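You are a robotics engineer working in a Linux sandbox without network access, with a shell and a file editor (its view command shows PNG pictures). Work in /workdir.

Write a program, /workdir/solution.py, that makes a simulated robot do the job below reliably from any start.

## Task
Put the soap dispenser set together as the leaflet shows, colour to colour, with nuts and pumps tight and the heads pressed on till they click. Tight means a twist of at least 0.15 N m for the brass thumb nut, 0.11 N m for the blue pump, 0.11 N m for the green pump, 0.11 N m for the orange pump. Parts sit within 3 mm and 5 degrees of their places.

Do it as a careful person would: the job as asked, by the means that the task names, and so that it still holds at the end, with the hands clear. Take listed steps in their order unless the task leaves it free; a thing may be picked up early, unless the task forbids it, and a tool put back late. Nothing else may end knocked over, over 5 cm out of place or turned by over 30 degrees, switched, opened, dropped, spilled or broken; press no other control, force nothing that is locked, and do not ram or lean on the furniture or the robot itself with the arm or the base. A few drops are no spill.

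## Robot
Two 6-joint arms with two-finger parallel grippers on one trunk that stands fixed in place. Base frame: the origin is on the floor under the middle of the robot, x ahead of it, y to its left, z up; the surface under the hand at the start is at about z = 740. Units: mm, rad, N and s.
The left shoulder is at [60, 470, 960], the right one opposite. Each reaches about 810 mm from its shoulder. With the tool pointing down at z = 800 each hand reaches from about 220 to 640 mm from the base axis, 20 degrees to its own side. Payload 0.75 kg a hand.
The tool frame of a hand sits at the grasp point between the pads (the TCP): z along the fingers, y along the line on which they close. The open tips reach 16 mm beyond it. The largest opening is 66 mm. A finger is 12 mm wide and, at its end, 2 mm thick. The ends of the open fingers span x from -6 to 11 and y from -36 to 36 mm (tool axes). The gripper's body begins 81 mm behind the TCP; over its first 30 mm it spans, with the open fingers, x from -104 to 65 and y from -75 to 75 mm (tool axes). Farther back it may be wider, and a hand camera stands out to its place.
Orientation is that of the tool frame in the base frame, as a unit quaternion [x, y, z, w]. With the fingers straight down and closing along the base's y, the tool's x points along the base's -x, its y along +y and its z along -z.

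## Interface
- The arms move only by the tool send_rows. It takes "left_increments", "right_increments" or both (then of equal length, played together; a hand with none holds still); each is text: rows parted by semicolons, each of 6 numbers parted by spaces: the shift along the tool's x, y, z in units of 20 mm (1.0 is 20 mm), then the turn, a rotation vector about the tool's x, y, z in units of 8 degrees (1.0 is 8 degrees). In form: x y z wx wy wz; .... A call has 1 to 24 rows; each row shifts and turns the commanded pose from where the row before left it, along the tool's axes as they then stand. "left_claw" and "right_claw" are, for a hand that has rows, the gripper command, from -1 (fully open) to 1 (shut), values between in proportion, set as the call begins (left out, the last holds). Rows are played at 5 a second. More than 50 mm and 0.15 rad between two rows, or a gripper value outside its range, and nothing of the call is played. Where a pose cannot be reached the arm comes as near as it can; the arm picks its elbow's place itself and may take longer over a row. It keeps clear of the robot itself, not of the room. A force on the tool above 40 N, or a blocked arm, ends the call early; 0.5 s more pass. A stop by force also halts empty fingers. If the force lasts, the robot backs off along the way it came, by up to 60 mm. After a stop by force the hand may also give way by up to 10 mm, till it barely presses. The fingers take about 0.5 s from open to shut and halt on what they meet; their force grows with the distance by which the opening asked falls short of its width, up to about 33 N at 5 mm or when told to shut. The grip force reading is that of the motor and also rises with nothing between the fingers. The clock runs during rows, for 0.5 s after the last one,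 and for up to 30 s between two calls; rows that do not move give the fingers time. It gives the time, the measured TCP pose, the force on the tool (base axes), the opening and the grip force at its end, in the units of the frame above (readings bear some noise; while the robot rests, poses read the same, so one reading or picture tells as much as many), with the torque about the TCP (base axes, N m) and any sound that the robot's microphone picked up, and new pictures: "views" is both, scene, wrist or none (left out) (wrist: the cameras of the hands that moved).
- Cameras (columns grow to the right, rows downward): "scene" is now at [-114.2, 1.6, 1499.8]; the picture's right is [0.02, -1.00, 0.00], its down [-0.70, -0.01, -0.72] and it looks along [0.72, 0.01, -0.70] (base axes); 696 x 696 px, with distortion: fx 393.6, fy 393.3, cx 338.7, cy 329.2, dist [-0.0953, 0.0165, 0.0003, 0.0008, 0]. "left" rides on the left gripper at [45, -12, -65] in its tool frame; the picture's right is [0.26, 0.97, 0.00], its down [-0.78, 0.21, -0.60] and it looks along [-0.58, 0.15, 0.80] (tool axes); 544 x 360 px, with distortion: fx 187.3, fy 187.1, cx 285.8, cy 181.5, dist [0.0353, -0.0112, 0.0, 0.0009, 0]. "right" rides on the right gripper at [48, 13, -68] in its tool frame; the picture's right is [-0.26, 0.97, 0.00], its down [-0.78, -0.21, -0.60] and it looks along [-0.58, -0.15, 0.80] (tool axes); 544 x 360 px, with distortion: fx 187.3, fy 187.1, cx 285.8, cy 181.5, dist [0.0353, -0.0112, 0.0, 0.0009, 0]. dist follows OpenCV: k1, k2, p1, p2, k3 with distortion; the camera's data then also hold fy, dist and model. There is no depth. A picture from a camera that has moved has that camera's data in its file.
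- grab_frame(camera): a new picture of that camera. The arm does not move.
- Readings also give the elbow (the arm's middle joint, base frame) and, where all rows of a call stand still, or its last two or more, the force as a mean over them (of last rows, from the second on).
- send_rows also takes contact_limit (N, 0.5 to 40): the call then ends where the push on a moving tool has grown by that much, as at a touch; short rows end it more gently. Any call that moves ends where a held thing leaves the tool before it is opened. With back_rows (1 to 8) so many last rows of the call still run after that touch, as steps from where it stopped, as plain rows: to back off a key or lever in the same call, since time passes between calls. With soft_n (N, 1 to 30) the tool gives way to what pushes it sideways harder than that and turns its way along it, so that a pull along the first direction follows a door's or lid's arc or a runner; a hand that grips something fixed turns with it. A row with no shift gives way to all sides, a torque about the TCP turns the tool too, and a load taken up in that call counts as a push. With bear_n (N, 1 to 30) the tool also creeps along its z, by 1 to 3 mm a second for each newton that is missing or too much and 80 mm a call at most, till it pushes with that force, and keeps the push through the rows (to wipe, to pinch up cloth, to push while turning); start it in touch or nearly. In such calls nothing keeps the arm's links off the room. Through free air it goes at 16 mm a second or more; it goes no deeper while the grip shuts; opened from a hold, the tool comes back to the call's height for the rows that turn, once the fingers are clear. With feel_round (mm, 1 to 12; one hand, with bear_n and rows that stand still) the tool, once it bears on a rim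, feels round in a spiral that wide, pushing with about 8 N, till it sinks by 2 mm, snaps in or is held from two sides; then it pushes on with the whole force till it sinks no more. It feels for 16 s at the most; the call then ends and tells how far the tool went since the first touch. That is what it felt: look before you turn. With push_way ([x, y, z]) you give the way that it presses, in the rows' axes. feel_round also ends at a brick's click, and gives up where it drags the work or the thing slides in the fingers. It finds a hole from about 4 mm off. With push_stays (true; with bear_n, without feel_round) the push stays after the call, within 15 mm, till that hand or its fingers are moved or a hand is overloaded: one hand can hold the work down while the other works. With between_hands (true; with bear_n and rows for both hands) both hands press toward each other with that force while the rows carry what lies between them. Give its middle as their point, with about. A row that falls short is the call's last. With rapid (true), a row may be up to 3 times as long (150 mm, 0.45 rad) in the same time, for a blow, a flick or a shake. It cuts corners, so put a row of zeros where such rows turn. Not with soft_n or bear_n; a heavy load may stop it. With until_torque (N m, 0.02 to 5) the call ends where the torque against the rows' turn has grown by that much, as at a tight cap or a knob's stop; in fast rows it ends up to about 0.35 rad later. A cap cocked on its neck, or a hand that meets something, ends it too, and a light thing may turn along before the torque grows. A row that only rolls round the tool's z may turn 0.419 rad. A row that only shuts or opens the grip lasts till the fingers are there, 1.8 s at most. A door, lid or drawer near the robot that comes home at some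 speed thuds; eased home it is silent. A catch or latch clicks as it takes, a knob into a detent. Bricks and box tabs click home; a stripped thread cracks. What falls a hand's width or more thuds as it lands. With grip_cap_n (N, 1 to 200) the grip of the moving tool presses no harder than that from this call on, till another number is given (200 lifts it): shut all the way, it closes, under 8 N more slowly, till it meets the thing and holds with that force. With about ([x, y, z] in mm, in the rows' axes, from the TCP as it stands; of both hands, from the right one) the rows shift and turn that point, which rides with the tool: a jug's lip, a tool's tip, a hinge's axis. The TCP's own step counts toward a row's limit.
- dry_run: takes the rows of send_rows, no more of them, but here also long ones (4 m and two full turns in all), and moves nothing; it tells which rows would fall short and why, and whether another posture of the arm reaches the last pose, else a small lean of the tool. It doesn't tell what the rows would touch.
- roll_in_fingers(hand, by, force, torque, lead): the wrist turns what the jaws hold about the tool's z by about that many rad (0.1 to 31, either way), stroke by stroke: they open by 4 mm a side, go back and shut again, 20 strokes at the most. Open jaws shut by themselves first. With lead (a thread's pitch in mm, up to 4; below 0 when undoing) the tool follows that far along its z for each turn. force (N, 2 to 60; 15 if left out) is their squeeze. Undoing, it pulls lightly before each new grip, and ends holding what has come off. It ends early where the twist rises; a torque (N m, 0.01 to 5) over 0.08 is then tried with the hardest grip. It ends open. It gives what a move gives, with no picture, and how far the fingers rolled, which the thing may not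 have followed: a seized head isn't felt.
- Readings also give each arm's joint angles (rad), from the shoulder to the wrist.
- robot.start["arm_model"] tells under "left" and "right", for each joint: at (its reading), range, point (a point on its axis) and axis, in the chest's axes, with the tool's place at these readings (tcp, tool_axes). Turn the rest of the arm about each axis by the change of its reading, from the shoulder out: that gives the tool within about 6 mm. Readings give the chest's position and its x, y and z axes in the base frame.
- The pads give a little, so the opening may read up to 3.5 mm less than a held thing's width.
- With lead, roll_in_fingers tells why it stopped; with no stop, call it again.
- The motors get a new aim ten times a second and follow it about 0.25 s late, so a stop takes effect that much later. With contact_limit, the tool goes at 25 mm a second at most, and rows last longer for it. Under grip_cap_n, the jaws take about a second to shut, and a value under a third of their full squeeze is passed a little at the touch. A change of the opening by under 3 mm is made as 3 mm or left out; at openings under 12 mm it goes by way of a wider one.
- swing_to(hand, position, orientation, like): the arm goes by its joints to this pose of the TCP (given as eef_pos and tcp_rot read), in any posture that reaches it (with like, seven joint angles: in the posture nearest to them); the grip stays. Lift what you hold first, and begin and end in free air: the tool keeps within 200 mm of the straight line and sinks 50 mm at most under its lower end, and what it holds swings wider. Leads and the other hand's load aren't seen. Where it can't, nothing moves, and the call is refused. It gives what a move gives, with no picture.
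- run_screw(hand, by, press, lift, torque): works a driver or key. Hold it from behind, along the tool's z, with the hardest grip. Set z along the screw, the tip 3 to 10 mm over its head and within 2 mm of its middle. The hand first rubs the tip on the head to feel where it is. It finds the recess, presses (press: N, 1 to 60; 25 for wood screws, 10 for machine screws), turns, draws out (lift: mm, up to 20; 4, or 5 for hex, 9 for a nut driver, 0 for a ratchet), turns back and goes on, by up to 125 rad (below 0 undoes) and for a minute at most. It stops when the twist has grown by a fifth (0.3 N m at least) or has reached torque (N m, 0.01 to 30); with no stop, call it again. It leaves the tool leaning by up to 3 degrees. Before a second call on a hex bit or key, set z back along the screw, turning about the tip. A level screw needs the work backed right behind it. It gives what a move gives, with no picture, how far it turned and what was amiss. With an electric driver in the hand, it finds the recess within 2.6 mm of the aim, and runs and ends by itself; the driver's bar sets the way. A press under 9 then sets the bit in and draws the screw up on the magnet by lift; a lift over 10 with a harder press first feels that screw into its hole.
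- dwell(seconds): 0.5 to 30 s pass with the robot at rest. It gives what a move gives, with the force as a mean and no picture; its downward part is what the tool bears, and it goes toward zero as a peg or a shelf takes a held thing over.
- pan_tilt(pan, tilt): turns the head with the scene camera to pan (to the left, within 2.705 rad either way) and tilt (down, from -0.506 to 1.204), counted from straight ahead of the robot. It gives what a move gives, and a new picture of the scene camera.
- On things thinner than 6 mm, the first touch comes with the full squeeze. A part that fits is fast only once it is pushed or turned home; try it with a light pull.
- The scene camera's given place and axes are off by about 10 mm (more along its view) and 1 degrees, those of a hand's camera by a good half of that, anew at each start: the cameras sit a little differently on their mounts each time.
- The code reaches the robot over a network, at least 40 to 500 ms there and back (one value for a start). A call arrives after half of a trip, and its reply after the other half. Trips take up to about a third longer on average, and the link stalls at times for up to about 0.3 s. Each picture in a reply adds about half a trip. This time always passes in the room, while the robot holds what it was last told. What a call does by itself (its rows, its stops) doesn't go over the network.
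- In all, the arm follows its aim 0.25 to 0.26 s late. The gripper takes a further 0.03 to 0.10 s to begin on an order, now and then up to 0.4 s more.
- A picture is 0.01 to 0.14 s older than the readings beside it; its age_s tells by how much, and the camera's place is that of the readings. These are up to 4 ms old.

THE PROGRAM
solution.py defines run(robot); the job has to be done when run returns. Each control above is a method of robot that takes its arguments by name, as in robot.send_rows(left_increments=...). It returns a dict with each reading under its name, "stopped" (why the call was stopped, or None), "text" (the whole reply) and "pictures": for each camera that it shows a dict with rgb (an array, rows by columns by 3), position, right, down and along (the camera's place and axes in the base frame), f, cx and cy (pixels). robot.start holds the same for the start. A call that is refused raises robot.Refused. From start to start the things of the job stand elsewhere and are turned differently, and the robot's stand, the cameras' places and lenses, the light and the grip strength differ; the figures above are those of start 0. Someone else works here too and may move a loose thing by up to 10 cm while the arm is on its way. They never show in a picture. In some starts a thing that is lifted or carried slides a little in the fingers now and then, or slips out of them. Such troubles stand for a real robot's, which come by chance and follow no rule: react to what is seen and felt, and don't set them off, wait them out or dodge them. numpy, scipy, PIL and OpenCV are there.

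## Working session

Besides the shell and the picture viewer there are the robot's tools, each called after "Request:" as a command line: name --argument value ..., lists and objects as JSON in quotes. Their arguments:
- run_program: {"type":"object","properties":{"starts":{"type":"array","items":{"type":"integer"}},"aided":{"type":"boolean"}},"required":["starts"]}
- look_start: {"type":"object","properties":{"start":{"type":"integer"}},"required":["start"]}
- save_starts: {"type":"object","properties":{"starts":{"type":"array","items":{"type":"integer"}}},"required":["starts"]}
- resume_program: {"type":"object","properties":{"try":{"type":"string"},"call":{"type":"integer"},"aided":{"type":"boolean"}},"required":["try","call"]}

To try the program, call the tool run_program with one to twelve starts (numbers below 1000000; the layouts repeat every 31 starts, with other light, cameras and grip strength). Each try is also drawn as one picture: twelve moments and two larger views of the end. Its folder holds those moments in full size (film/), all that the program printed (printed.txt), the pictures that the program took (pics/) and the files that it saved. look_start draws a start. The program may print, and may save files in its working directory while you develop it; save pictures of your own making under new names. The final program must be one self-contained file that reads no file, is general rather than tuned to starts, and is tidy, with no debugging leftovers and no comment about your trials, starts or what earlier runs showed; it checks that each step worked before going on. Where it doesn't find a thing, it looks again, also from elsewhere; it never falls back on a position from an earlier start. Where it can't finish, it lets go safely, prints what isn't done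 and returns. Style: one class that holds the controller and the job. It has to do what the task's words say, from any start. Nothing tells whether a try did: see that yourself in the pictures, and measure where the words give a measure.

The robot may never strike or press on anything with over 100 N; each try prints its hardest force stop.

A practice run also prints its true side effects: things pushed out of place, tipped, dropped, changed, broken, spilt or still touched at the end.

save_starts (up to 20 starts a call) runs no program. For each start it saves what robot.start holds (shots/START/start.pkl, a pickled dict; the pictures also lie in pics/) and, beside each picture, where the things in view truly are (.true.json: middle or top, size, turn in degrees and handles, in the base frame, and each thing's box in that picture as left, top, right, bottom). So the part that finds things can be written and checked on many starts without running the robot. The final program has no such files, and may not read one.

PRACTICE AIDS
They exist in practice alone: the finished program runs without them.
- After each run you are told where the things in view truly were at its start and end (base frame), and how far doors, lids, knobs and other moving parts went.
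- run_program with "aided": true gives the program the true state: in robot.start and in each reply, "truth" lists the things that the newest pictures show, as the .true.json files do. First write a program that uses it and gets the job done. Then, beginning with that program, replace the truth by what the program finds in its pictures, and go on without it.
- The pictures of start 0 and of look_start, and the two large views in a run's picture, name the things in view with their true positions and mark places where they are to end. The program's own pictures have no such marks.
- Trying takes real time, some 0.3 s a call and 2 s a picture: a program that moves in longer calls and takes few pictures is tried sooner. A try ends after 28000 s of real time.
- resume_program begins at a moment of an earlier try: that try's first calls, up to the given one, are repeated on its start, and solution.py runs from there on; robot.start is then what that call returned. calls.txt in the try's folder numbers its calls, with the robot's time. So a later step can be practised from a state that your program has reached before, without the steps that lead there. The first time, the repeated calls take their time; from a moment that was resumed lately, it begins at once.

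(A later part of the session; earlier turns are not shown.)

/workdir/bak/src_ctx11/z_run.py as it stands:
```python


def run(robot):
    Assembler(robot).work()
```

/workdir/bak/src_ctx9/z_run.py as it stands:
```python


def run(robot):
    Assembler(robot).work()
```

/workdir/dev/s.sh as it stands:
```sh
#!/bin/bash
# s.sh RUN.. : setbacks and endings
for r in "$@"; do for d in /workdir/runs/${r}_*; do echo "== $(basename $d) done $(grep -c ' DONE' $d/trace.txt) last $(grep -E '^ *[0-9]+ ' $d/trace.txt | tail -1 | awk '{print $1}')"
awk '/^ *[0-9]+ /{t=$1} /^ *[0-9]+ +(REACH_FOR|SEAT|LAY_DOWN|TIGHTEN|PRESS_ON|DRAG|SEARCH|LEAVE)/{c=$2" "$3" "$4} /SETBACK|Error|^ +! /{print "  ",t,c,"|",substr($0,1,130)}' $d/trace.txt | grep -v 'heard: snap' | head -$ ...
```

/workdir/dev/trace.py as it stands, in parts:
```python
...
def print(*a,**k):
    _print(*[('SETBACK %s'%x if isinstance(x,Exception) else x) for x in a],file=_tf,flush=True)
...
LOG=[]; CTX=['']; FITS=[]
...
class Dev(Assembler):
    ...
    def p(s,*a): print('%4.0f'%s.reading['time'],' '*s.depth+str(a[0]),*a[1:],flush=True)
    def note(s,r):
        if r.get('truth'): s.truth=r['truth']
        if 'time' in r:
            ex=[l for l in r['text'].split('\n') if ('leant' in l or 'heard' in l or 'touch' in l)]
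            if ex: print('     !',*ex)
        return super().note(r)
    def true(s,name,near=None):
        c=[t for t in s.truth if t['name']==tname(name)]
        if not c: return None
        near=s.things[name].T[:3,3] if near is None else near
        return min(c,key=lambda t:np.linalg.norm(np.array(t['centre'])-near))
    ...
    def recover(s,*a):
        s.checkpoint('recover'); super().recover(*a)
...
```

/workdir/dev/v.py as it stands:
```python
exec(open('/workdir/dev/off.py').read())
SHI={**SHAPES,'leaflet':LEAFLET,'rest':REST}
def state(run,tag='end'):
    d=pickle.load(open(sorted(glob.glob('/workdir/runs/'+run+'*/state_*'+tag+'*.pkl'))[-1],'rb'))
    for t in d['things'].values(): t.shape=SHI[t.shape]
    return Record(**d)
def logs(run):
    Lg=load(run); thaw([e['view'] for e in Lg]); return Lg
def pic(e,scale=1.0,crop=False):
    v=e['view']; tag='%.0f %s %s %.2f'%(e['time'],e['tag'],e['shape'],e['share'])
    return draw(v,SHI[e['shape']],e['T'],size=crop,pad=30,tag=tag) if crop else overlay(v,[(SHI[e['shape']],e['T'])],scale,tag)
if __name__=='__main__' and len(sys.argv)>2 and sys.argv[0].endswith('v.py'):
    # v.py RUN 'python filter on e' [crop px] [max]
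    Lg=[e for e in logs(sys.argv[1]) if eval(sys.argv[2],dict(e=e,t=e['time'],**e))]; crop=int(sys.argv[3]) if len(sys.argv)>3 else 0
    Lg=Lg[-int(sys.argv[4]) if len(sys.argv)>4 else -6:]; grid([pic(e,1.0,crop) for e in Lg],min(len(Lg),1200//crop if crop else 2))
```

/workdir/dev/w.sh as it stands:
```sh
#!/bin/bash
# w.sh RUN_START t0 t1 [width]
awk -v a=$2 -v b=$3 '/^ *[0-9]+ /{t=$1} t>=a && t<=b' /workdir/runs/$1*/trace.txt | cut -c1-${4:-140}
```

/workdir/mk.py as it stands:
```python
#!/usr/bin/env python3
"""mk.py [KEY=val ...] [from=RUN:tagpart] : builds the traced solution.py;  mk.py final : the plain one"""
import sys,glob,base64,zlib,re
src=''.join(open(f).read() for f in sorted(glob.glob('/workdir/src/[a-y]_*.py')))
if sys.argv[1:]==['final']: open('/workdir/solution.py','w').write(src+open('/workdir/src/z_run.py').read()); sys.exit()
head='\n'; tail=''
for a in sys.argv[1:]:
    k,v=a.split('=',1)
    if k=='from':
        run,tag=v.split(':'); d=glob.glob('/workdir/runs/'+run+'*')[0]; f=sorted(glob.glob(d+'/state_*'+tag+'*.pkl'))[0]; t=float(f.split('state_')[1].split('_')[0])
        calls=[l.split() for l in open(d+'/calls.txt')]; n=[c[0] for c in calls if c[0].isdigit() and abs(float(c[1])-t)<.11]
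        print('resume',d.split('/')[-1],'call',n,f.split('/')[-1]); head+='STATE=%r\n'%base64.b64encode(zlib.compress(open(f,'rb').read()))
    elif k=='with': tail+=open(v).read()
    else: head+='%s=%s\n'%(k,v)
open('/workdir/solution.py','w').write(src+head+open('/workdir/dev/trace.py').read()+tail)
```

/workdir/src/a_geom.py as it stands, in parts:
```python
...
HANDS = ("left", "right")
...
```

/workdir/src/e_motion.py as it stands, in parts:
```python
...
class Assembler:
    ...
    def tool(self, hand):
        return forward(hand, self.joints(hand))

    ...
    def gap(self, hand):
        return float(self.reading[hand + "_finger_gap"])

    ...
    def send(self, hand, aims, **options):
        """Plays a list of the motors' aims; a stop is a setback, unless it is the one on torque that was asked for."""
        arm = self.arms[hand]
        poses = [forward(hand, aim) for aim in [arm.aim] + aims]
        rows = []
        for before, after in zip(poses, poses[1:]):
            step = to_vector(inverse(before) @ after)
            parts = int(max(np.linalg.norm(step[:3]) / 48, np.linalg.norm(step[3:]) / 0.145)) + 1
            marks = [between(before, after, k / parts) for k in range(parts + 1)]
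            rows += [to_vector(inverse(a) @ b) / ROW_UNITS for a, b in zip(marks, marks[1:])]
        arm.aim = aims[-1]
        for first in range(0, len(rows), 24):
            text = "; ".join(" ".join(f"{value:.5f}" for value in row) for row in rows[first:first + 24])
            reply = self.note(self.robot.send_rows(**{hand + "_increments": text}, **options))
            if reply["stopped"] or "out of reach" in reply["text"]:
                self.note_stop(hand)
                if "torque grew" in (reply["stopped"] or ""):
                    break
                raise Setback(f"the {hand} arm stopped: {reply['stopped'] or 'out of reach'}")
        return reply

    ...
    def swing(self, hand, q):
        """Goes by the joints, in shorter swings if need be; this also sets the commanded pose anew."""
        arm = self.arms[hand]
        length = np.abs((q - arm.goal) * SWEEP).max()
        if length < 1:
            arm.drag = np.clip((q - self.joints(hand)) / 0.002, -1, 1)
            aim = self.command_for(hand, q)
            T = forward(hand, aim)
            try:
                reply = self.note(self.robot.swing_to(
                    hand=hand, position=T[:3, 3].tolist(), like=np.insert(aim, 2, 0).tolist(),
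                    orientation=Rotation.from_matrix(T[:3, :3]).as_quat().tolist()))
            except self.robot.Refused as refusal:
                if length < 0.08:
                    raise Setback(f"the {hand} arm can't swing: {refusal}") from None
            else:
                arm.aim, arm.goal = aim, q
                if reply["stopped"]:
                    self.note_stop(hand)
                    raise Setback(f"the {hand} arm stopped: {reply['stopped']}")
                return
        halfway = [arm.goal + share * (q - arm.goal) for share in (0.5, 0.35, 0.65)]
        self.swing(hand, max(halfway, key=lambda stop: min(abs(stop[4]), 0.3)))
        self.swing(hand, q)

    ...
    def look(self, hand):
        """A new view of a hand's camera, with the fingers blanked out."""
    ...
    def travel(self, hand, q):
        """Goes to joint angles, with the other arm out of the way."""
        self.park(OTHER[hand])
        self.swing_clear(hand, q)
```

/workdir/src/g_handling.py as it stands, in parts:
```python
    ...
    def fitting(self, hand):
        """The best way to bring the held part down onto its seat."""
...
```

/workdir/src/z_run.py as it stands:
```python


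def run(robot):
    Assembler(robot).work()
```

Request:
run_program --starts '[155,159,163,166,167,183,184,156]' --aided true

```text
start 155: the program ran to its end; ended at 779 s after 497 calls; force stops 5, the hardest at 40 N; side effects: none; picture: runs/065_start155/film.png
truly, at the start (base frame, mm): neck bar middle [389.0, 44.0, 759.0], turned -93.0 degrees; blue dispenser bottle middle [539.0, 517.0, 800.0], turned 118.0 degrees; green dispenser bottle middle [376.0, 280.0, 800.0], turned -103.0 degrees; orange dispenser bottle middle [583.0, 302.0, 800.0], turned 9.0 degrees; brass thumb nut middle [737.0, 486.0, 748.0], turned -136.0 degrees; brass thumb nut middle [388.0, 457.0, 748.0], turned 48.0 degrees; blue pump middle [567.0, -433.0, 754.0], turned -52.0 degrees; blue pump head middle [356.0, -324.0, 751.0], turned -108.0 degrees; green pump middle [696.0, -386.0, 754.0], turned 108.0 degrees; green pump head middle [579.0, -231.0, 751.0], turned -28.0 degrees; orange pump middle [716.0, -273.0, 754.0], turned 82.0 degrees; orange pump head middle [485.0, 55.0, 751.0], turned 49.0 degrees; bar rest middle [389.0, 44.0, 748.0], turned -93.0 degrees; peg board middle [521.0, -258.0, 752.0], turned -102.0 degrees; dispenser stand middle [568.0, 50.0, 803.0], turned -90.0 degrees
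truly, at the end (base frame, mm): 
3 done; real 937

start 159: the program ran to its end; ended at 2742 s after 1325 calls; force stops 0; side effects: none; picture: runs/065_start159/film.png
truly, at the start (base frame, mm): neck bar middle [345.0, 144.0, 759.0], turned -99.0 degrees; blue dispenser bottle middle [494.0, 442.0, 800.0], turned -137.0 degrees; green dispenser bottle middle [705.0, 491.0, 800.0], turned -24.0 degrees; orange dispenser bottle middle [356.0, 366.0, 800.0], turned -91.0 degrees; brass thumb nut middle [339.0, 460.0, 748.0], turned 77.0 degrees; brass thumb nut middle [478.0, 342.0, 748.0], turned 67.0 degrees; blue pump middle [703.0, -167.0, 754.0], turned 2.0 degrees; blue pump head middle [311.0, -130.0, 751.0], turned -20.0 degrees; green pump middle [668.0, -116.0, 753.0], turned -5.0 degrees; green pump head middle [313.0, -65.0, 751.0], turned 65.0 degrees; orange pump middle [441.0, 61.0, 754.0], turned 80.0 degrees; orange pump head middle [600.0, 20.0, 751.0], turned 48.0 degrees; dispenser stand middle [518.0, 150.0, 803.0], turned -90.0 degrees; peg board middle [398.0, -160.0, 752.0], turned -90.0 degrees; bar rest middle [345.0, 144.0, 748.0], turned -99.0 degrees; pump holder middle [589.0, -187.0, 794.0], turned -95.0 degrees
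truly, at the end (base frame, mm): neck bar middle [517.0, 149.0, 850.0], turned -90.0 degrees; blue dispenser bottle middle [516.0, 234.0, 810.0], turned -90.0 degrees; green dispenser bottle middle [515.0, 150.0, 810.0], turned -89.0 degrees; orange dispenser bottle middle [515.0, 64.0, 810.0], turned 90.0 degrees; brass thumb nut middle [515.0, 293.0, 862.0], turned -22.0 degrees; brass thumb nut middle [516.0, 7.0, 862.0], turned 91.0 degrees; blue pump middle [516.0, 234.0, 826.0], turned -4.0 degrees; blue pump head middle [505.0, 234.0, 893.0], turned -90.0 degrees; green pump middle [515.0, 150.0, 826.0], turned -24.0 degrees; green pump head middle [503.0, 149.0, 893.0], turned -89.0 degrees; orange pump middle [515.0, 64.0, 826.0], turned -2.0 degrees; orange pump head middle [504.0, 64.0, 893.0], turned -91.0 degrees
12 done; real 3216

start 163: the program ran to its end; ended at 2705 s after 1529 calls; force stops 2, the hardest at 40 N; side effects: none; picture: runs/065_start163/film.png
truly, at the start (base frame, mm): neck bar middle [320.0, -66.0, 759.0], turned -88.0 degrees; blue dispenser bottle middle [540.0, 187.0, 800.0], turned -93.0 degrees; green dispenser bottle middle [392.0, 210.0, 800.0], turned 162.0 degrees; orange dispenser bottle middle [576.0, 284.0, 800.0], turned 78.0 degrees; brass thumb nut middle [379.0, 98.0, 748.0], turned 47.0 degrees; brass thumb nut middle [596.0, 46.0, 748.0], turned 101.0 degrees; blue pump middle [612.0, -200.0, 754.0], turned -146.0 degrees; blue pump head middle [299.0, -468.0, 751.0], turned 31.0 degrees; green pump middle [580.0, -267.0, 758.0], turned 51.0 degrees; green pump head middle [617.0, -386.0, 751.0], turned 40.0 degrees; orange pump middle [454.0, -380.0, 752.0], turned -158.0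 degrees; orange pump head middle [551.0, -521.0, 751.0], turned -109.0 degrees; bar rest middle [320.0, -66.0, 748.0], turned -88.0 degrees; peg board middle [351.0, -351.0, 752.0], turned -106.0 degrees; dispenser stand middle [518.0, -50.0, 803.0], turned -90.0 degrees; pump holder middle [538.0, -370.0, 794.0], turned -90.0 degrees
truly, at the end (base frame, mm): neck bar middle [507.0, -47.0, 850.0], turned -87.0 degrees; blue dispenser bottle middle [502.0, 36.0, 810.0], turned -85.0 degrees; green dispenser bottle middle [506.0, -48.0, 810.0], turned 95.0 degrees; orange dispenser bottle middle [511.0, -134.0, 810.0], turned 93.0 degrees; brass thumb nut middle [498.0, 94.0, 862.0], turned 24.0 degrees; brass thumb nut middle [514.0, -191.0, 862.0], turned 27.0 degrees; blue pump middle [502.0, 36.0, 826.0], turned 26.0 degrees; blue pump head middle [490.0, 35.0, 894.0], turned -85.0 degrees; green pump middle [506.0, -48.0, 826.0], turned -7.0 degrees; green pump head middle [494.0, -48.0, 893.0], turned -86.0 degrees; orange pump middle [511.0, -134.0, 826.0], turned -43.0 degrees; orange pump head middle [500.0, -135.0, 893.0], turned -84.0 degrees; pump holder middle [531.0, -376.0, 794.0], turned -93.0 degrees; peg board middle [351.0, -351.0, 752.0], turned -106.0 degrees
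12 done; real 3313

start 166: the program ran to its end; ended at 2160 s after 1270 calls; force stops 0; side effects: none; picture: runs/065_start166/film.png
truly, at the start (base frame, mm): neck bar middle [353.0, 41.0, 759.0], turned -74.0 degrees; blue dispenser bottle middle [576.0, 190.0, 800.0], turned 151.0 degrees; green dispenser bottle middle [622.0, -24.0, 800.0], turned -19.0 degrees; orange dispenser bottle middle [458.0, 353.0, 800.0], turned 14.0 degrees; brass thumb nut middle [392.0, 288.0, 748.0], turned -172.0 degrees; brass thumb nut middle [484.0, 171.0, 748.0], turned 85.0 degrees; blue pump middle [454.0, -372.0, 754.0], turned 89.0 degrees; blue pump head middle [310.0, -246.0, 751.0], turned -100.0 degrees; green pump middle [487.0, -444.0, 754.0], turned -180.0 degrees; green pump head middle [633.0, -284.0, 751.0], turned -139.0 degrees; orange pump middle [681.0, -159.0, 754.0], turned -63.0 degrees; peg board middle [398.0, -360.0, 752.0], turned -90.0 degrees; bar rest middle [353.0, 41.0, 748.0], turned -74.0 degrees; dispenser stand middle [518.0, -50.0, 803.0], turned -90.0 degrees; pump holder middle [538.0, -370.0, 794.0], turned -90.0 degrees
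truly, at the end (base frame, mm): neck bar middle [522.0, -49.0, 850.0], turned -91.0 degrees; blue dispenser bottle middle [524.0, 36.0, 810.0], turned 89.0 degrees; green dispenser bottle middle [521.0, -51.0, 810.0], turned 88.0 degrees; orange dispenser bottle middle [519.0, -135.0, 810.0], turned -90.0 degrees; brass thumb nut middle [525.0, 93.0, 862.0], turned 153.0 degrees; brass thumb nut middle [517.0, -193.0, 862.0], turned 66.0 degrees; blue pump middle [524.0, 36.0, 826.0], turned 5.0 degrees; blue pump head middle [513.0, 36.0, 893.0], turned -91.0 degrees; green pump middle [521.0, -51.0, 826.0], turned -42.0 degrees; green pump head middle [509.0, -51.0, 893.0], turned -91.0 degrees; orange pump middle [519.0, -135.0, 826.0], turned 5.0 degrees; orange pump head middle [507.0, -135.0, 893.0], turned -92.0 degrees; pump holder middle [538.0, -370.0, 794.0], turned -90.0 degrees; peg board middle [398.0, -360.0, 752.0], turned -90.0 degrees
12 done; real 2846

start 167: the program ran to its end; ended at 2575 s after 1541 calls; force stops 0; side effects: none; picture: runs/065_start167/film.png
truly, at the start (base frame, mm): neck bar middle [281.0, 126.0, 759.0], turned -95.0 degrees; blue dispenser bottle middle [527.0, 394.0, 800.0], turned 32.0 degrees; green dispenser bottle middle [566.0, 191.0, 800.0], turned 85.0 degrees; orange dispenser bottle middle [298.0, 460.0, 800.0], turned 16.0 degrees; brass thumb nut middle [389.0, -19.0, 748.0], turned -109.0 degrees; brass thumb nut middle [328.0, 372.0, 748.0], turned 106.0 degrees; blue pump middle [547.0, -188.0, 754.0], turned 136.0 degrees; blue pump head middle [583.0, -279.0, 751.0], turned 111.0 degrees; green pump middle [542.0, -88.0, 754.0], turned -113.0 degrees; green pump head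 middle [299.0, -310.0, 751.0], turned -111.0 degrees; orange pump middle [572.0, 71.0, 754.0], turned 50.0 degrees; orange pump head middle [311.0, -345.0, 751.0], turned 157.0 degrees; peg board middle [314.0, -156.0, 752.0], turned -114.0 degrees; bar rest middle [281.0, 126.0, 748.0], turned -95.0 degrees; pump holder middle [488.0, -220.0, 794.0], turned -90.0 degrees; dispenser stand middle [468.0, 100.0, 803.0], turned -90.0 degrees
truly, at the end (base frame, mm): neck bar middle [455.0, 73.0, 850.0], turned -93.0 degrees; blue dispenser bottle middle [460.0, 158.0, 810.0], turned 87.0 degrees; green dispenser bottle middle [455.0, 74.0, 810.0], turned 88.0 degrees; orange dispenser bottle middle [449.0, -13.0, 810.0], turned 87.0 degrees; brass thumb nut middle [446.0, -70.0, 862.0], turned 121.0 degrees; brass thumb nut middle [463.0, 216.0, 862.0], turned 94.0 degrees; blue pump middle [460.0, 158.0, 826.0], turned 32.0 degrees; blue pump head middle [448.0, 159.0, 893.0], turned -93.0 degrees; green pump middle [455.0, 74.0, 826.0], turned 49.0 degrees; green pump head middle [444.0, 74.0, 893.0], turned -93.0 degrees; orange pump middle [449.0, -13.0, 826.0], turned -47.0 degrees; orange pump head middle [437.0, -12.0, 893.0], turned -93.0 degrees
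12 done; real 3159

start 183: the program ran to its end; ended at 2562 s after 1109 calls; force stops 0; side effects: none; picture: runs/065_start183/film.png
truly, at the start (base frame, mm): neck bar middle [363.0, 26.0, 759.0], turned -97.0 degrees; blue dispenser bottle middle [539.0, 343.0, 800.0], turned 14.0 degrees; green dispenser bottle middle [362.0, 246.0, 800.0], turned -50.0 degrees; orange dispenser bottle middle [565.0, 251.0, 800.0], turned -140.0 degrees; brass thumb nut middle [602.0, 418.0, 748.0], turned -145.0 degrees; brass thumb nut middle [621.0, 357.0, 748.0], turned -22.0 degrees; blue pump middle [521.0, -393.0, 754.0], turned -9.0 degrees; blue pump head middle [236.0, -197.0, 751.0], turned -167.0 degrees; green pump middle [552.0, 47.0, 754.0], turned -125.0 degrees; green pump head middle [429.0, -427.0, 751.0], turned -156.0 degrees; orange pump middle [314.0, -317.0, 755.0], turned 13.0 degrees; orange pump head middle [437.0, -350.0, 751.0], turned -93.0 degrees; peg board middle [386.0, -325.0, 752.0], turned -80.0 degrees; pump holder middle [525.0, -312.0, 794.0], turned -80.0 degrees; dispenser stand middle [468.0, 0.0, 803.0], turned -90.0 degrees; bar rest middle [363.0, 26.0, 748.0], turned -97.0 degrees
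truly, at the end (base frame, mm): neck bar middle [468.0, -1.0, 850.0], turned -90.0 degrees; blue dispenser bottle middle [467.0, 85.0, 810.0], turned -91.0 degrees; green dispenser bottle middle [467.0, 0.0, 810.0], turned -90.0 degrees; orange dispenser bottle middle [467.0, -84.0, 810.0], turned -89.0 degrees; brass thumb nut middle [466.0, 144.0, 862.0], turned 81.0 degrees; brass thumb nut middle [467.0, -142.0, 862.0], turned -176.0 degrees; blue pump middle [467.0, 85.0, 826.0], turned 27.0 degrees; blue pump head middle [455.0, 85.0, 893.0], turned -89.0 degrees; green pump middle [467.0, 0.0, 826.0], turned 43.0 degrees; green pump head middle [456.0, 0.0, 893.0], turned -92.0 degrees; orange pump middle [467.0, -84.0, 826.0], turned -14.0 degrees; orange pump head middle [456.0, -84.0, 893.0], turned -90.0 degrees
12 done; real 3142

start 184: the program ran to its end; ended at 2371 s after 1135 calls; force stops 0; side effects: none; picture: runs/065_start184/film.png
truly, at the start (base frame, mm): neck bar middle [286.0, 48.0, 759.0], turned -83.0 degrees; blue dispenser bottle middle [488.0, 226.0, 800.0], turned 37.0 degrees; green dispenser bottle middle [325.0, 275.0, 800.0], turned 78.0 degrees; orange dispenser bottle middle [377.0, 437.0, 800.0], turned 128.0 degrees; brass thumb nut middle [378.0, 64.0, 748.0], turned -110.0 degrees; brass thumb nut middle [539.0, 373.0, 748.0], turned 127.0 degrees; blue pump middle [458.0, -509.0, 754.0], turned 148.0 degrees; blue pump head middle [275.0, -301.0, 751.0], turned 12.0 degrees; green pump middle [571.0, 32.0, 754.0], turned -88.0 degrees; green pump head middle [385.0, -124.0, 751.0], turned -73.0 degrees; orange pump middle [577.0, -329.0, 754.0], turned 3.0 degrees; orange pump head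 middle [570.0, -114.0, 751.0], turned 133.0 degrees; bar rest middle [286.0, 48.0, 748.0], turned -83.0 degrees; dispenser stand middle [468.0, 0.0, 803.0], turned -90.0 degrees; peg board middle [348.0, -310.0, 752.0], turned -90.0 degrees; pump holder middle [454.0, -365.0, 794.0], turned -101.0 degrees
truly, at the end (base frame, mm): neck bar middle [468.0, -1.0, 850.0], turned -90.0 degrees; blue dispenser bottle middle [467.0, 85.0, 810.0], turned 91.0 degrees; green dispenser bottle middle [467.0, 0.0, 810.0], turned -90.0 degrees; orange dispenser bottle middle [466.0, -85.0, 810.0], turned -90.0 degrees; brass thumb nut middle [467.0, -142.0, 862.0], turned 178.0 degrees; brass thumb nut middle [466.0, 144.0, 862.0], turned -28.0 degrees; blue pump middle [467.0, 85.0, 826.0], turned 22.0 degrees; blue pump head middle [455.0, 85.0, 894.0], turned -90.0 degrees; green pump middle [467.0, 0.0, 826.0], turned 6.0 degrees; green pump head middle [456.0, 0.0, 893.0], turned -91.0 degrees; orange pump middle [466.0, -85.0, 826.0], turned -20.0 degrees; orange pump head middle [455.0, -85.0, 893.0], turned -90.0 degrees; pump holder middle [454.0, -365.0, 794.0], turned -101.0 degrees
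12 done; real 2972

start 156: the program ran to its end; ended at 2368 s after 1246 calls; force stops 0; side effects: none; picture: runs/065_start156/film.png
truly, at the start (base frame, mm): neck bar middle [312.0, 213.0, 759.0], turned -93.0 degrees; blue dispenser bottle middle [466.0, 618.0, 800.0], turned -50.0 degrees; green dispenser bottle middle [600.0, 184.0, 800.0], turned -137.0 degrees; orange dispenser bottle middle [297.0, 453.0, 800.0], turned 111.0 degrees; brass thumb nut middle [384.0, 433.0, 748.0], turned -123.0 degrees; brass thumb nut middle [460.0, 496.0, 748.0], turned -165.0 degrees; blue pump middle [363.0, 80.0, 754.0], turned 106.0 degrees; blue pump head middle [579.0, 6.0, 751.0], turned -129.0 degrees; green pump middle [551.0, -62.0, 754.0], turned -143.0 degrees; green pump head middle [373.0, -166.0, 751.0], turned -20.0 degrees; orange pump middle [430.0, -138.0, 754.0], turned 173.0 degrees; orange pump head middle [363.0, -350.0, 751.0], turned 133.0 degrees; peg board middle [331.0, -98.0, 752.0], turned -93.0 degrees; dispenser stand middle [468.0, 100.0, 803.0], turned -90.0 degrees; bar rest middle [312.0, 213.0, 748.0], turned -93.0 degrees; pump holder middle [504.0, -235.0, 794.0], turned -92.0 degrees
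truly, at the end (base frame, mm): neck bar middle [467.0, 103.0, 850.0], turned -88.0 degrees; blue dispenser bottle middle [463.0, 186.0, 810.0], turned -83.0 degrees; green dispenser bottle middle [466.0, 103.0, 810.0], turned -87.0 degrees; orange dispenser bottle middle [469.0, 17.0, 810.0], turned -87.0 degrees; brass thumb nut middle [471.0, -41.0, 862.0], turned -100.0 degrees; brass thumb nut middle [461.0, 245.0, 862.0], turned 143.0 degrees; blue pump middle [463.0, 186.0, 826.0], turned -12.0 degrees; blue pump head middle [451.0, 186.0, 893.0], turned -89.0 degrees; green pump middle [466.0, 103.0, 826.0], turned 21.0 degrees; green pump head middle [454.0, 102.0, 894.0], turned -87.0 degrees; orange pump middle [469.0, 17.0, 826.0], turned 124.0 degrees; orange pump head middle [457.0, 16.0, 893.0], turned -87.0 degrees
12 done; real 2970
```

```bash
cd /workdir; N=16 dev/s.sh 065; grep -v refit runs/065_start155/trace.txt | awk '/DONE blue bottle/{f=1} f' | cut -c1-150 | head -70
```

```text
== 065_start155 done 3 last 776
   483 SEAT neck bar | SETBACK the stand isn't as it was
   527 SEAT neck bar | SETBACK the stand isn't as it was
   560 SEAT neck bar | SETBACK the stand isn't as it was
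   594 LAY_DOWN left left | SETBACK the neck bar isn't in the fingers
   707 SEARCH neck bar | SETBACK the neck bar can't be got at
   712 SEARCH neck bar | SETBACK the neck bar can't be got at
   714 SEARCH neck bar | SETBACK the neck bar can't be got at
   717 SEARCH neck bar | SETBACK the neck bar can't be got at
   723 REACH_FOR pump holder | SETBACK the right arm has no free way
== 065_start156 done 12 last 2368
== 065_start159 done 12 last 2738
   507 REACH_FOR green pump | SETBACK there is no room to take the green pump that way
   1203 REACH_FOR right nut | SETBACK the left arm stopped: stopped in row 2 (left hand): the held thing left the tool; the commanded pose is now the measured o
   1444 REACH_FOR right nut | SETBACK the left arm stopped: stopped in row 1 (left hand): the held thing left the tool; the commanded pose is now the measured o
== 065_start163 done 12 last 2702
   827 SEAT neck bar | SETBACK the stand isn't as it was
   2107 REACH_FOR orange pump | SETBACK the orange pump isn't as it was
   2389 PRESS_ON blue head | SETBACK the right arm stopped: stopped in row 9 (right hand): the force on the tool passed its limit at 40 N (the readings are fro
   2392 PRESS_ON blue head | SETBACK the right arm stopped: stopped in row 7 (right hand): the force on the tool passed its limit at 40 N (the readings are fro
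== 065_start166 done 12 last 2157
   230 LAY_DOWN left left | SETBACK the orange bottle has slipped in the fingers
== 065_start167 done 12 last 2573
   391 REACH_FOR orange pump | SETBACK the orange pump isn't as it was
   442 REACH_FOR orange pump | SETBACK there is no room to take the orange pump that way
   767 SEAT left nut |      ! heard: thud
   767 SEAT left nut | SETBACK the left arm stopped: stopped (left hand): the held thing left the tool; the commanded pose is now the measured one
   1691 REACH_FOR green pump | SETBACK there is no room to take the green pump that way
   2524 REACH_FOR pump holder | SETBACK the right arm has no free way
== 065_start183 done 12 last 2556
   909 SEAT right nut |      ! heard: thud
   909 SEAT right nut | SETBACK the left arm stopped: stopped (left hand): the held thing left the tool; the commanded pose is now the measured one
== 065_start184 done 12 last 2367
   2234 REACH_FOR orange head | SETBACK the orange head isn't in the fingers
 458 DONE blue bottle [ 0.  0. 70.] yaw 181.0 tilt 0 stand [568.0, 50.0] -90.0 bottle 91.0 real 648
 458 REACH_FOR neck bar left c7 w42 tilt36 e1.65
 471 grip 0.66/0.3 gap 41.4 d [ 0.2 -0.  -0.7] [-0. -0.  0.] err [-1.8 -0.4 -0.1] l0/0
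 474 grip 0.86/0.2 gap 41.4 d [ 0.1 -0.  -0. ] [ 0.  0. -0.] err [-1.4 -1.  -0.5] l0/1
 474 SEAT neck bar left c5 w42 tilt35 e0.62
 478  grip 0.92/0.2 gap 41.4 d [-0.   0.   0.1] [-0.  0.  0.] err [-1.1 -1.   0. ] l1/1
 478  PEEK left stand
 481   grip 0.92/0.2 gap 41.4 d [ 0. -0. -0.] [0. 0. 0.] err [-1.3 -1.2 -0.5] l0/0
SETBACK the stand isn't as it was
 483 RECOVER neck bar
 485  SEARCH stand
 512   found stand [-2.5 -0.7  0. ] l0/0
 512 SEAT neck bar left c8 w42 tilt36 e0.63
 522  grip 0.31/-0.5 gap 40.3 d [-1.2  0.3 -0.4] [ 1. -1.  1.] err [-0.4 -2.6 -5.6] l1/14
 522  PEEK left stand
 525   grip 0.37/0.6 gap 40.3 d [3.  2.3 0.2] [ 4. -2.  3.] err [ 1.3  0.3 -7.3] l3/14
SETBACK the stand isn't as it was
 527 RECOVER neck bar
 529  SEARCH stand
 547   found stand [-1.6 -0.3 -0.2] l0/0
 547 SEAT neck bar left c10 w42 tilt33 e0.74
 555  grip 0.17/0.2 gap 40.0 d [-0.  0. -0.] [0. 0. 0.] err [ 2.   0.1 -6.4] l1/18
 555  PEEK left stand
 558   grip 0.21/0.4 gap 40.0 d [-0.  0. -0.] [0. 0. 0.] err [ 1.3  0.3 -5.6] l1/18
SETBACK the stand isn't as it was
 560 RECOVER neck bar
 562  SEARCH stand
 586   found stand [-1.8  0.4 -0.6] l0/0
 586 LAY_DOWN left left c11 w42 tilt33 e1.68
 594  grip 0.00/0.0 gap 0.0 d [-0.  0. -0.] [0. 0. 0.] err [ -60.2 -157.6  123.2] l1/130
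SETBACK the neck bar isn't in the fingers
 594 RECOVER neck bar
 602  SEARCH neck bar
 707   found neck bar [ 36.3  11.1 -48.2] l0/130
 707 MAKE_WAY neck bar
SETBACK the neck bar can't be got at
 707 RECOVER neck bar
 712 MAKE_WAY neck bar
SETBACK the neck bar can't be got at
 712 RECOVER neck bar
 714 MAKE_WAY neck bar
SETBACK the neck bar can't be got at
 714 RECOVER neck bar
 717 MAKE_WAY neck bar
SETBACK the neck bar can't be got at
 723 PUT_BACK pump holder
 723  DRAG pump holder right c1 w4 tilt50 e1.57
 723   REACH_FOR pump holder right c1 w4 tilt50 e1.57
SETBACK the right arm has no free way
 728 RECOVER pump holder
 732 PUT_BACK pump holder
 732  DRAG pump holder right c2 w4 tilt50 e1.56
 732   REACH_FOR pump holder right c2 w4 tilt50 e1.56
 744   grip 0.00/0.0 gap 3.0 d [-0.  0.  0.] [0. 0. 0.] err [-3.4  0.4  0.4] l0/0
 755   SEARCH pump holder
 776    found pump holder [ -27.1 -108.9   -0.1] l0/0
Not done: the neck bar can't be got at; not fitted: neck bar, left nut, right nut, blue pump, green pump, orange pump, blue head, green head, orange h
```

```bash
cd /workdir && dev/w.sh 065_start155 474 530 | grep -v "grip" | head; grep -i -n "stop" runs/065_start155/calls.txt | cut -c1-200 | head; python dev/v.py 065_start155 "470<t<530" 0 6
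```

```text
 474 SEAT neck bar left c5 w42 tilt35 e0.62
 478  PEEK left stand
 483  refit stand 0.00/0.0 d [0. 0. 0.] err [-2.1 -0.5 -0.1] l0/0
SETBACK the stand isn't as it was
 483 RECOVER neck bar
 485  SEARCH stand
 512   found stand [-2.5 -0.7  0. ] l0/0
 512 SEAT neck bar left c8 w42 tilt36 e0.63
 522  PEEK left stand
 527  refit stand 0.00/0.0 d [0. 0. 0.] err [-2.5 -0.7  0. ] l0/0
```

View /workdir/v/m.png

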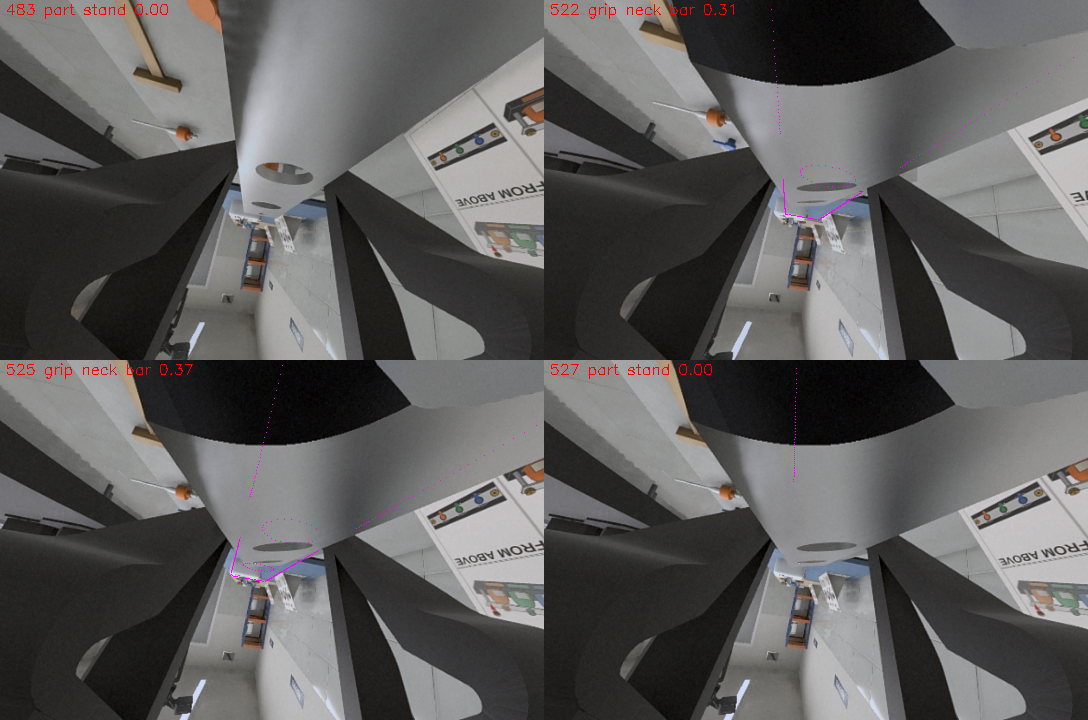

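```bash
cd /workdir && awk '$2>481 && $2<524' runs/065_start155/calls.txt | tr '\n' ';' | sed 's/ s / /g; s/send_rows/r/g; s/swing_to/S/g'; echo; awk '$2>556 && $2<600' runs/065_start155/calls.txt | tr '\n' ';' | sed 's/ s / /g; s/send_rows/r/g; s/swing_to/S/g'; echo; cat runs/065_start155/printed.txt | head; ls runs/065_start155/ runs/065_start155/film; head -3 runs/065_start155/calls.txt
```

```text
294 482.6 r;295 484.0 r;296 484.8 S;297 485.9 r;298 488.3 S;299 489.5 S;300 490.6 S;301 492.5 S;302 493.6 S;303 495.2 S;304 496.8 S;305 497.7 r;306 498.7 S;307 501.1 S;308 503.5 S;309 504.4 S;310 505.3 r;311 506.9 S;312 509.0 S;313 510.9 S;314 511.8 r;315 513.8 S;316 516.0 S;317 517.9 S;318 519.4 S;319 521.0 S;320 521.8 r;321 523.9 r;
345 557.0 r;346 557.9 r;347 559.9 r;348 561.3 r;349 562.1 S;350 563.2 r;351 565.3 S;352 566.8 S;353 568.3 S;354 569.9 S;355 571.4 S;356 572.2 r;357 573.5 S;358 574.3 r;359 575.3 S;360 576.8 S;361 577.7 r;362 578.7 S;363 581.6 S;364 584.5 S;365 585.4 S;366 586.2 r;367 588.9 S;368 590.8 S;369 592.2 S;370 593.6 S;371 594.4 r;372 595.7 r;373 597.1 r;374 597.9 S;375 599.6 r;
3 done; real 937
runs/065_start155/:
calls.txt
film
film.png
log.pkl
pics
printed.txt
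solution.py
state_00187.7_keep_in_reach_blue_pump.pkl
state_00187.7_keep_in_reach_green_pump.pkl
state_00187.7_keep_in_reach_left_nut.pkl
state_00187.7_keep_in_reach_orange_pump.pkl
state_00187.7_keep_in_reach_right_nut.pkl
state_00346.9_fit_orange_bottle.pkl
state_00346.9_keep_in_reach_blue_head.pkl
state_00346.9_keep_in_reach_green_head.pkl
state_00346.9_keep_in_reach_orange_head.pkl
state_00385.4_fit_green_bottle.pkl
state_00426.3_fit_blue_bottle.pkl
state_00458.5_fit_neck_bar.pkl
state_00482.6_recover.pkl
state_00526.7_recover.pkl
state_00559.9_recover.pkl
state_00594.4_recover.pkl
state_00706.6_recover.pkl
state_00711.8_recover.pkl
state_00714.5_recover.pkl
state_00719.9_rest_arms_.pkl
state_00723.1_put_back_pump_holder.pkl
state_00727.7_recover.pkl
state_00775.9_rest_arms_.pkl
state_00779.2_end.pkl
trace.txt

runs/065_start155/film:
00_0s.png
01_33s.png
02_56s.png
03_93s.png
04_121s.png
05_170s.png
06_246s.png
07_351s.png
08_436s.png
09_597s.png
10_698s.png
11_779s.png
1 1.0 s send_rows
2 2.6 s swing_to
3 4.1 s swing_to
```

View /workdir/runs/065_start155/film.png

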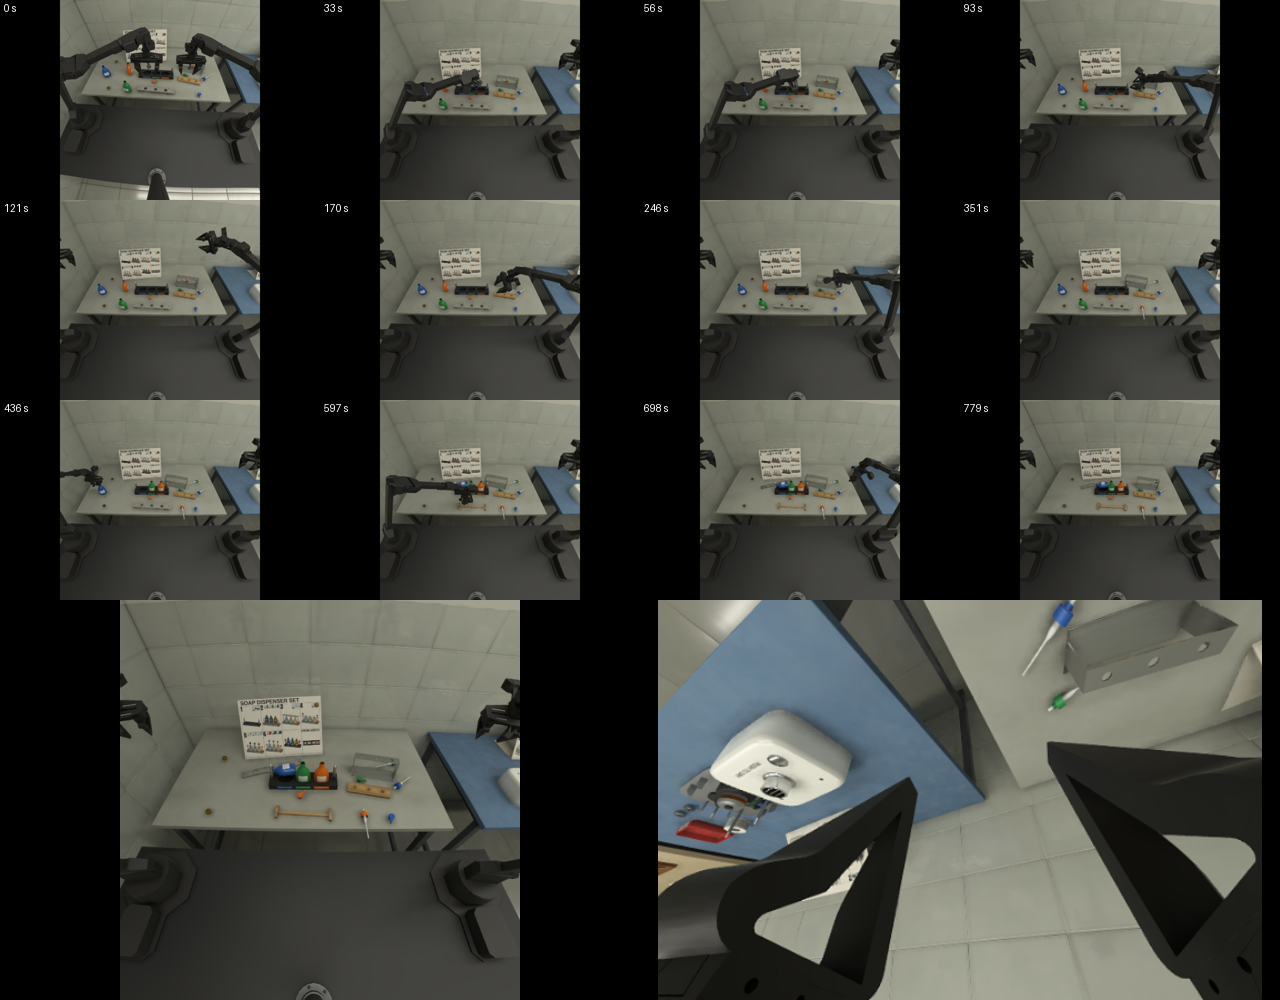

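```bash
cd /workdir && python - <<'E'
s=open('dev/trace.py').read()
s=s.replace("""            if ex: print('     !',*ex)
""","""            if ex: print('     !',*ex)
            if r.get('stopped') and 'torque grew' not in r['stopped']: print('     ! %.0f STOP'%r['time'],sys._getframe(1).f_code.co_name,r['stopped'][:90],*[np.round(r[h+'_eef_pos']) for h in HANDS])
""")
open('dev/trace.py','w').write(s)
E
cat > dev/x8.py <<'E'

class Exp(Dev):
    def swing(s,hand,q):
        super().swing(hand,q); s.p('swing',hand,np.degrees(q).round(),s.tool(hand)[:3,3].round(),'gap',s.gap(hand),s.reading[hand+'_wrist_force'],s.true('neck bar'))
def run(robot):
    x=Exp(robot)
    try:
        x.recover('neck bar'); x.look('left'); x.travel('left',x.fitting('left').rise[-1]); x.look('left')
    except Exception: print(''.join(traceback.format_exc().splitlines(True)[-9:]))
    finally: pickle.dump(LOG[-150:],open('log.pkl','wb'))
E
./mk.py TRIES=6 from=065_start155:00482.6_recover with=dev/x8.py
```

```text
resume 065_start155 call ['294'] state_00482.6_recover.pkl
```

Request:
resume_program --try "065_start155" --call 294 --aided true

```text
start 155: the program ran to its end; ended at 526 s after 30 calls; force stops 1, the hardest at 40 N; side effects: ds bar is still touched; picture: runs/066_start155/film.png
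truly, at the start (base frame, mm): neck bar middle [389.0, 44.0, 759.0], turned -93.0 degrees; blue dispenser bottle middle [539.0, 517.0, 800.0], turned 118.0 degrees; green dispenser bottle middle [376.0, 280.0, 800.0], turned -103.0 degrees; orange dispenser bottle middle [583.0, 302.0, 800.0], turned 9.0 degrees; brass thumb nut middle [737.0, 486.0, 748.0], turned -136.0 degrees; brass thumb nut middle [388.0, 457.0, 748.0], turned 48.0 degrees; blue pump middle [567.0, -433.0, 754.0], turned -52.0 degrees; blue pump head middle [356.0, -324.0, 751.0], turned -108.0 degrees; green pump middle [696.0, -386.0, 754.0], turned 108.0 degrees; green pump head middle [579.0, -231.0, 751.0], turned -28.0 degrees; orange pump middle [716.0, -273.0, 754.0], turned 82.0 degrees; orange pump head middle [485.0, 55.0, 751.0], turned 49.0 degrees; bar rest middle [389.0, 44.0, 748.0], turned -93.0 degrees; peg board middle [521.0, -258.0, 752.0], turned -102.0 degrees; dispenser stand middle [568.0, 50.0, 803.0], turned -90.0 degrees
truly, at the end (base frame, mm): neck bar middle [567.0, 48.0, 913.0], turned -90.0 degrees; blue dispenser bottle middle [568.0, 135.0, 810.0], turned 88.0 degrees; green dispenser bottle middle [568.0, 50.0, 810.0], turned -94.0 degrees; orange dispenser bottle middle [568.0, -35.0, 810.0], turned -89.0 degrees; brass thumb nut middle [388.0, 457.0, 748.0], turned 48.0 degrees; blue pump middle [567.0, -433.0, 754.0], turned -52.0 degrees; blue pump head middle [356.0, -324.0, 751.0], turned -108.0 degrees; green pump middle [696.0, -386.0, 754.0], turned 108.0 degrees; green pump head middle [579.0, -231.0, 751.0], turned -28.0 degrees; orange pump middle [337.0, -213.0, 754.0], turned -179.0 degrees; orange pump head middle [485.0, 55.0, 751.0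], turned 49.0 degrees; dispenser stand middle [568.0, 50.0, 803.0], turned -90.0 degrees; bar rest middle [388.0, 44.0, 748.0], turned -93.0 degrees; pump holder middle [660.0, -187.0, 794.0], turned -104.0 degrees; leaflet middle [853.0, 173.0, 873.0], turned -83.0 degrees; peg board middle [521.0, -258.0, 752.0], turned -102.0 degrees
```

```bash
cd /workdir && cut -c1-170 runs/066_start155/trace.txt
```

```text
 483 RECOVER neck bar
 485  swing left [ 31.  60.  27.  31.  76. -63.] [566.  52. 921.] gap 41.4 [-9.6, 5.4, -3.2] {'name': 'neck bar', 'centre': [567.0, 49.0, 913.0], 'size': [316.0, 42.0, 6.
 485  SEARCH stand
     ! 488 STOP swing stopped (left hand): the force on the tool passed its limit at 40 N (the readings are from [570.  81. 902.] [ 405. -538. 1154.]
 489   swing left [ 29.  53.  34.  28.  78. -56.] [566.  91. 941.] gap 41.4 [16.6, -9.2, -1.2] {'name': 'neck bar', 'centre': [567.0, 88.0, 936.0], 'size': [316.0, 42.0, 
 490   swing left [  9.  20.  59.  14.  82. -28.] [ 564.  347. 1095.] gap 41.4 [15.6, -2.0, 2.4] {'name': 'neck bar', 'centre': [568.0, 346.0, 1089.0], 'size': [316.0, 42
 492   swing left [-11. -13.  84.  -0.  86.   0.] [ 406.  541. 1178.] gap 41.4 [8.2, 1.7, 4.5] {'name': 'neck bar', 'centre': [410.0, 543.0, 1172.0], 'size': [316.0, 42.0
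 492   swing left [-11. -13.  84.  -0.  86.   0.] [ 406.  541. 1178.] gap 41.4 [8.2, 1.7, 4.5] {'name': 'neck bar', 'centre': [410.0, 543.0, 1172.0], 'size': [316.0, 42.0
 493   swing left [-11. -14.  92.   0.  80.   0.] [ 406.  540. 1148.] gap 41.4 [8.4, 2.4, 4.3] {'name': 'neck bar', 'centre': [411.0, 542.0, 1142.0], 'size': [316.0, 42.0
 494   swing right [ 17.  13.  81.   0.  53. -80.] [ 570. -312. 1059.] gap 65.9 [-8.5, -2.2, -2.0] {'name': 'neck bar', 'centre': [411.0, 542.0, 1141.0], 'size': [316.0, 
 496   swing right [  46.   39.   70.    0.   26. -160.] [520.   6. 916.] gap 65.9 [-8.8, -8.2, 0.8] {'name': 'neck bar', 'centre': [410.0, 542.0, 1141.0], 'size': [316.0
 496   swing right [  46.   39.   70.    0.   26. -160.] [520.   6. 916.] gap 65.9 [-8.8, -8.2, 0.8] {'name': 'neck bar', 'centre': [410.0, 542.0, 1141.0], 'size': [316.0
 498   swing right [  46.   37.   67.    0.   30. -160.] [522.   4. 947.] gap 65.9 [1.9, 1.7, -5.0] {'name': 'neck bar', 'centre': [410.0, 542.0, 1141.0], 'size': [316.0,
 500   swing right [ 66.  35.  77. -48.  45. -84.] [400.  30. 914.] gap 65.9 [6.6, 13.1, -3.3] {'name': 'neck bar', 'centre': [410.0, 542.0, 1141.0], 'size': [316.0, 42.0
 502   swing right [ 66.  33.  74. -45.  48. -89.] [401.  30. 945.] gap 65.9 [0.7, 1.7, -5.6] {'name': 'neck bar', 'centre': [410.0, 542.0, 1141.0], 'size': [316.0, 42.0,
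 504   swing right [ 56.  43.  56. -22.  46.  36.] [478.  46. 936.] gap 65.9 [-7.7, -12.2, 0.5] {'name': 'neck bar', 'centre': [410.0, 542.0, 1141.0], 'size': [316.0, 42.
 506   swing right [ 46.  54.  37.  -0.  44. 160.] [562.  44. 947.] gap 65.9 [-10.3, -10.9, -0.5] {'name': 'neck bar', 'centre': [410.0, 542.0, 1141.0], 'size': [316.0, 4
 506   swing right [ 46.  54.  37.  -0.  44. 160.] [562.  44. 947.] gap 65.9 [-10.3, -10.9, -0.5] {'name': 'neck bar', 'centre': [410.0, 542.0, 1141.0], 'size': [316.0, 4
 508   swing right [ 46.  54.  42.  -0.  39. 160.] [561.  45. 916.] gap 65.9 [0.7, 1.2, 3.5] {'name': 'neck bar', 'centre': [410.0, 542.0, 1141.0], 'size': [316.0, 42.0, 
 510   swing right [ 49.  51.  45.  36.  16. 121.] [ 527.  126. 1010.] gap 65.9 [14.9, 12.3, -4.1] {'name': 'neck bar', 'centre': [410.0, 542.0, 1141.0], 'size': [316.0, 
 512   swing right [ 56.  45.  50. 103. -28.  48.] [ 541.   85. 1064.] gap 65.9 [8.6, 12.5, -3.7] {'name': 'neck bar', 'centre': [410.0, 542.0, 1141.0], 'size': [316.0, 4
 512   swing right [ 56.  45.  50. 103. -28.  48.] [ 541.   85. 1064.] gap 65.9 [8.6, 12.5, -3.7] {'name': 'neck bar', 'centre': [410.0, 542.0, 1141.0], 'size': [316.0, 4
 514   swing right [ 62.  40.  55. 158. -63. -12.] [407.  39. 951.] gap 65.9 [7.5, 14.8, -1.2] {'name': 'neck bar', 'centre': [410.0, 542.0, 1141.0], 'size': [316.0, 42.0
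 514   swing right [ 62.  40.  55. 158. -63. -12.] [407.  39. 951.] gap 65.9 [7.5, 14.8, -1.2] {'name': 'neck bar', 'centre': [410.0, 542.0, 1141.0], 'size': [316.0, 42.0
 515   found stand [-2.3 -0.8 -0.1] l0/0
 516 grip 0.20/0.6 gap 41.4 d [-0.  0. -0.] [0. 0. 0.] err [-1.9 -2.  -2.9] l13/6
 518 swing right [ 45.  28.  63. 122. -31. -10.] [ 591.  -62. 1134.] gap 65.9 [11.3, 12.6, 1.7] {'name': 'neck bar', 'centre': [409.0, 542.0, 1141.0], 'size': [316.0, 42.
 520 swing right [14.  5. 79. 55. 30. -4.] [ 584. -254. 1250.] gap 65.9 [11.1, 3.0, 3.7] {'name': 'neck bar', 'centre': [409.0, 542.0, 1142.0], 'size': [316.0, 42.0, 6.0]
 520 swing right [14.  5. 79. 55. 30. -4.] [ 584. -254. 1250.] gap 65.9 [11.1, 3.0, 3.7] {'name': 'neck bar', 'centre': [409.0, 542.0, 1142.0], 'size': [316.0, 42.0, 6.0]
 522 swing right [-11. -14.  92.   0.  80.   0.] [ 406. -540. 1146.] gap 65.9 [8.0, -1.4, 4.0] {'name': 'neck bar', 'centre': [409.0, 541.0, 1142.0], 'size': [316.0, 42.0
 522 swing right [-11. -14.  92.   0.  80.   0.] [ 406. -540. 1146.] gap 65.9 [8.0, -1.4, 4.0] {'name': 'neck bar', 'centre': [409.0, 541.0, 1142.0], 'size': [316.0, 42.0
 524 swing left [ 10.  23.  59.  16.  78. -31.] [ 579.  326. 1078.] gap 41.4 [-12.3, 1.6, -6.3] {'name': 'neck bar', 'centre': [583.0, 325.0, 1072.0], 'size': [316.0, 42.
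 525 swing left [ 31.  60.  27.  31.  76. -63.] [563.  49. 918.] gap 41.4 [-16.2, 9.9, -1.4] {'name': 'neck bar', 'centre': [565.0, 45.0, 913.0], 'size': [316.0, 42.0, 6.
 525 swing left [ 31.  60.  27.  31.  76. -63.] [563.  49. 918.] gap 41.4 [-16.2, 9.9, -1.4] {'name': 'neck bar', 'centre': [565.0, 45.0, 913.0], 'size': [316.0, 42.0, 6.
 526 grip 0.47/0.8 gap 41.4 d [ 0.4 -0.6  0.1] [ 1. -0.  2.] err [-2.1 -1.2 -3.8] l1/7
```

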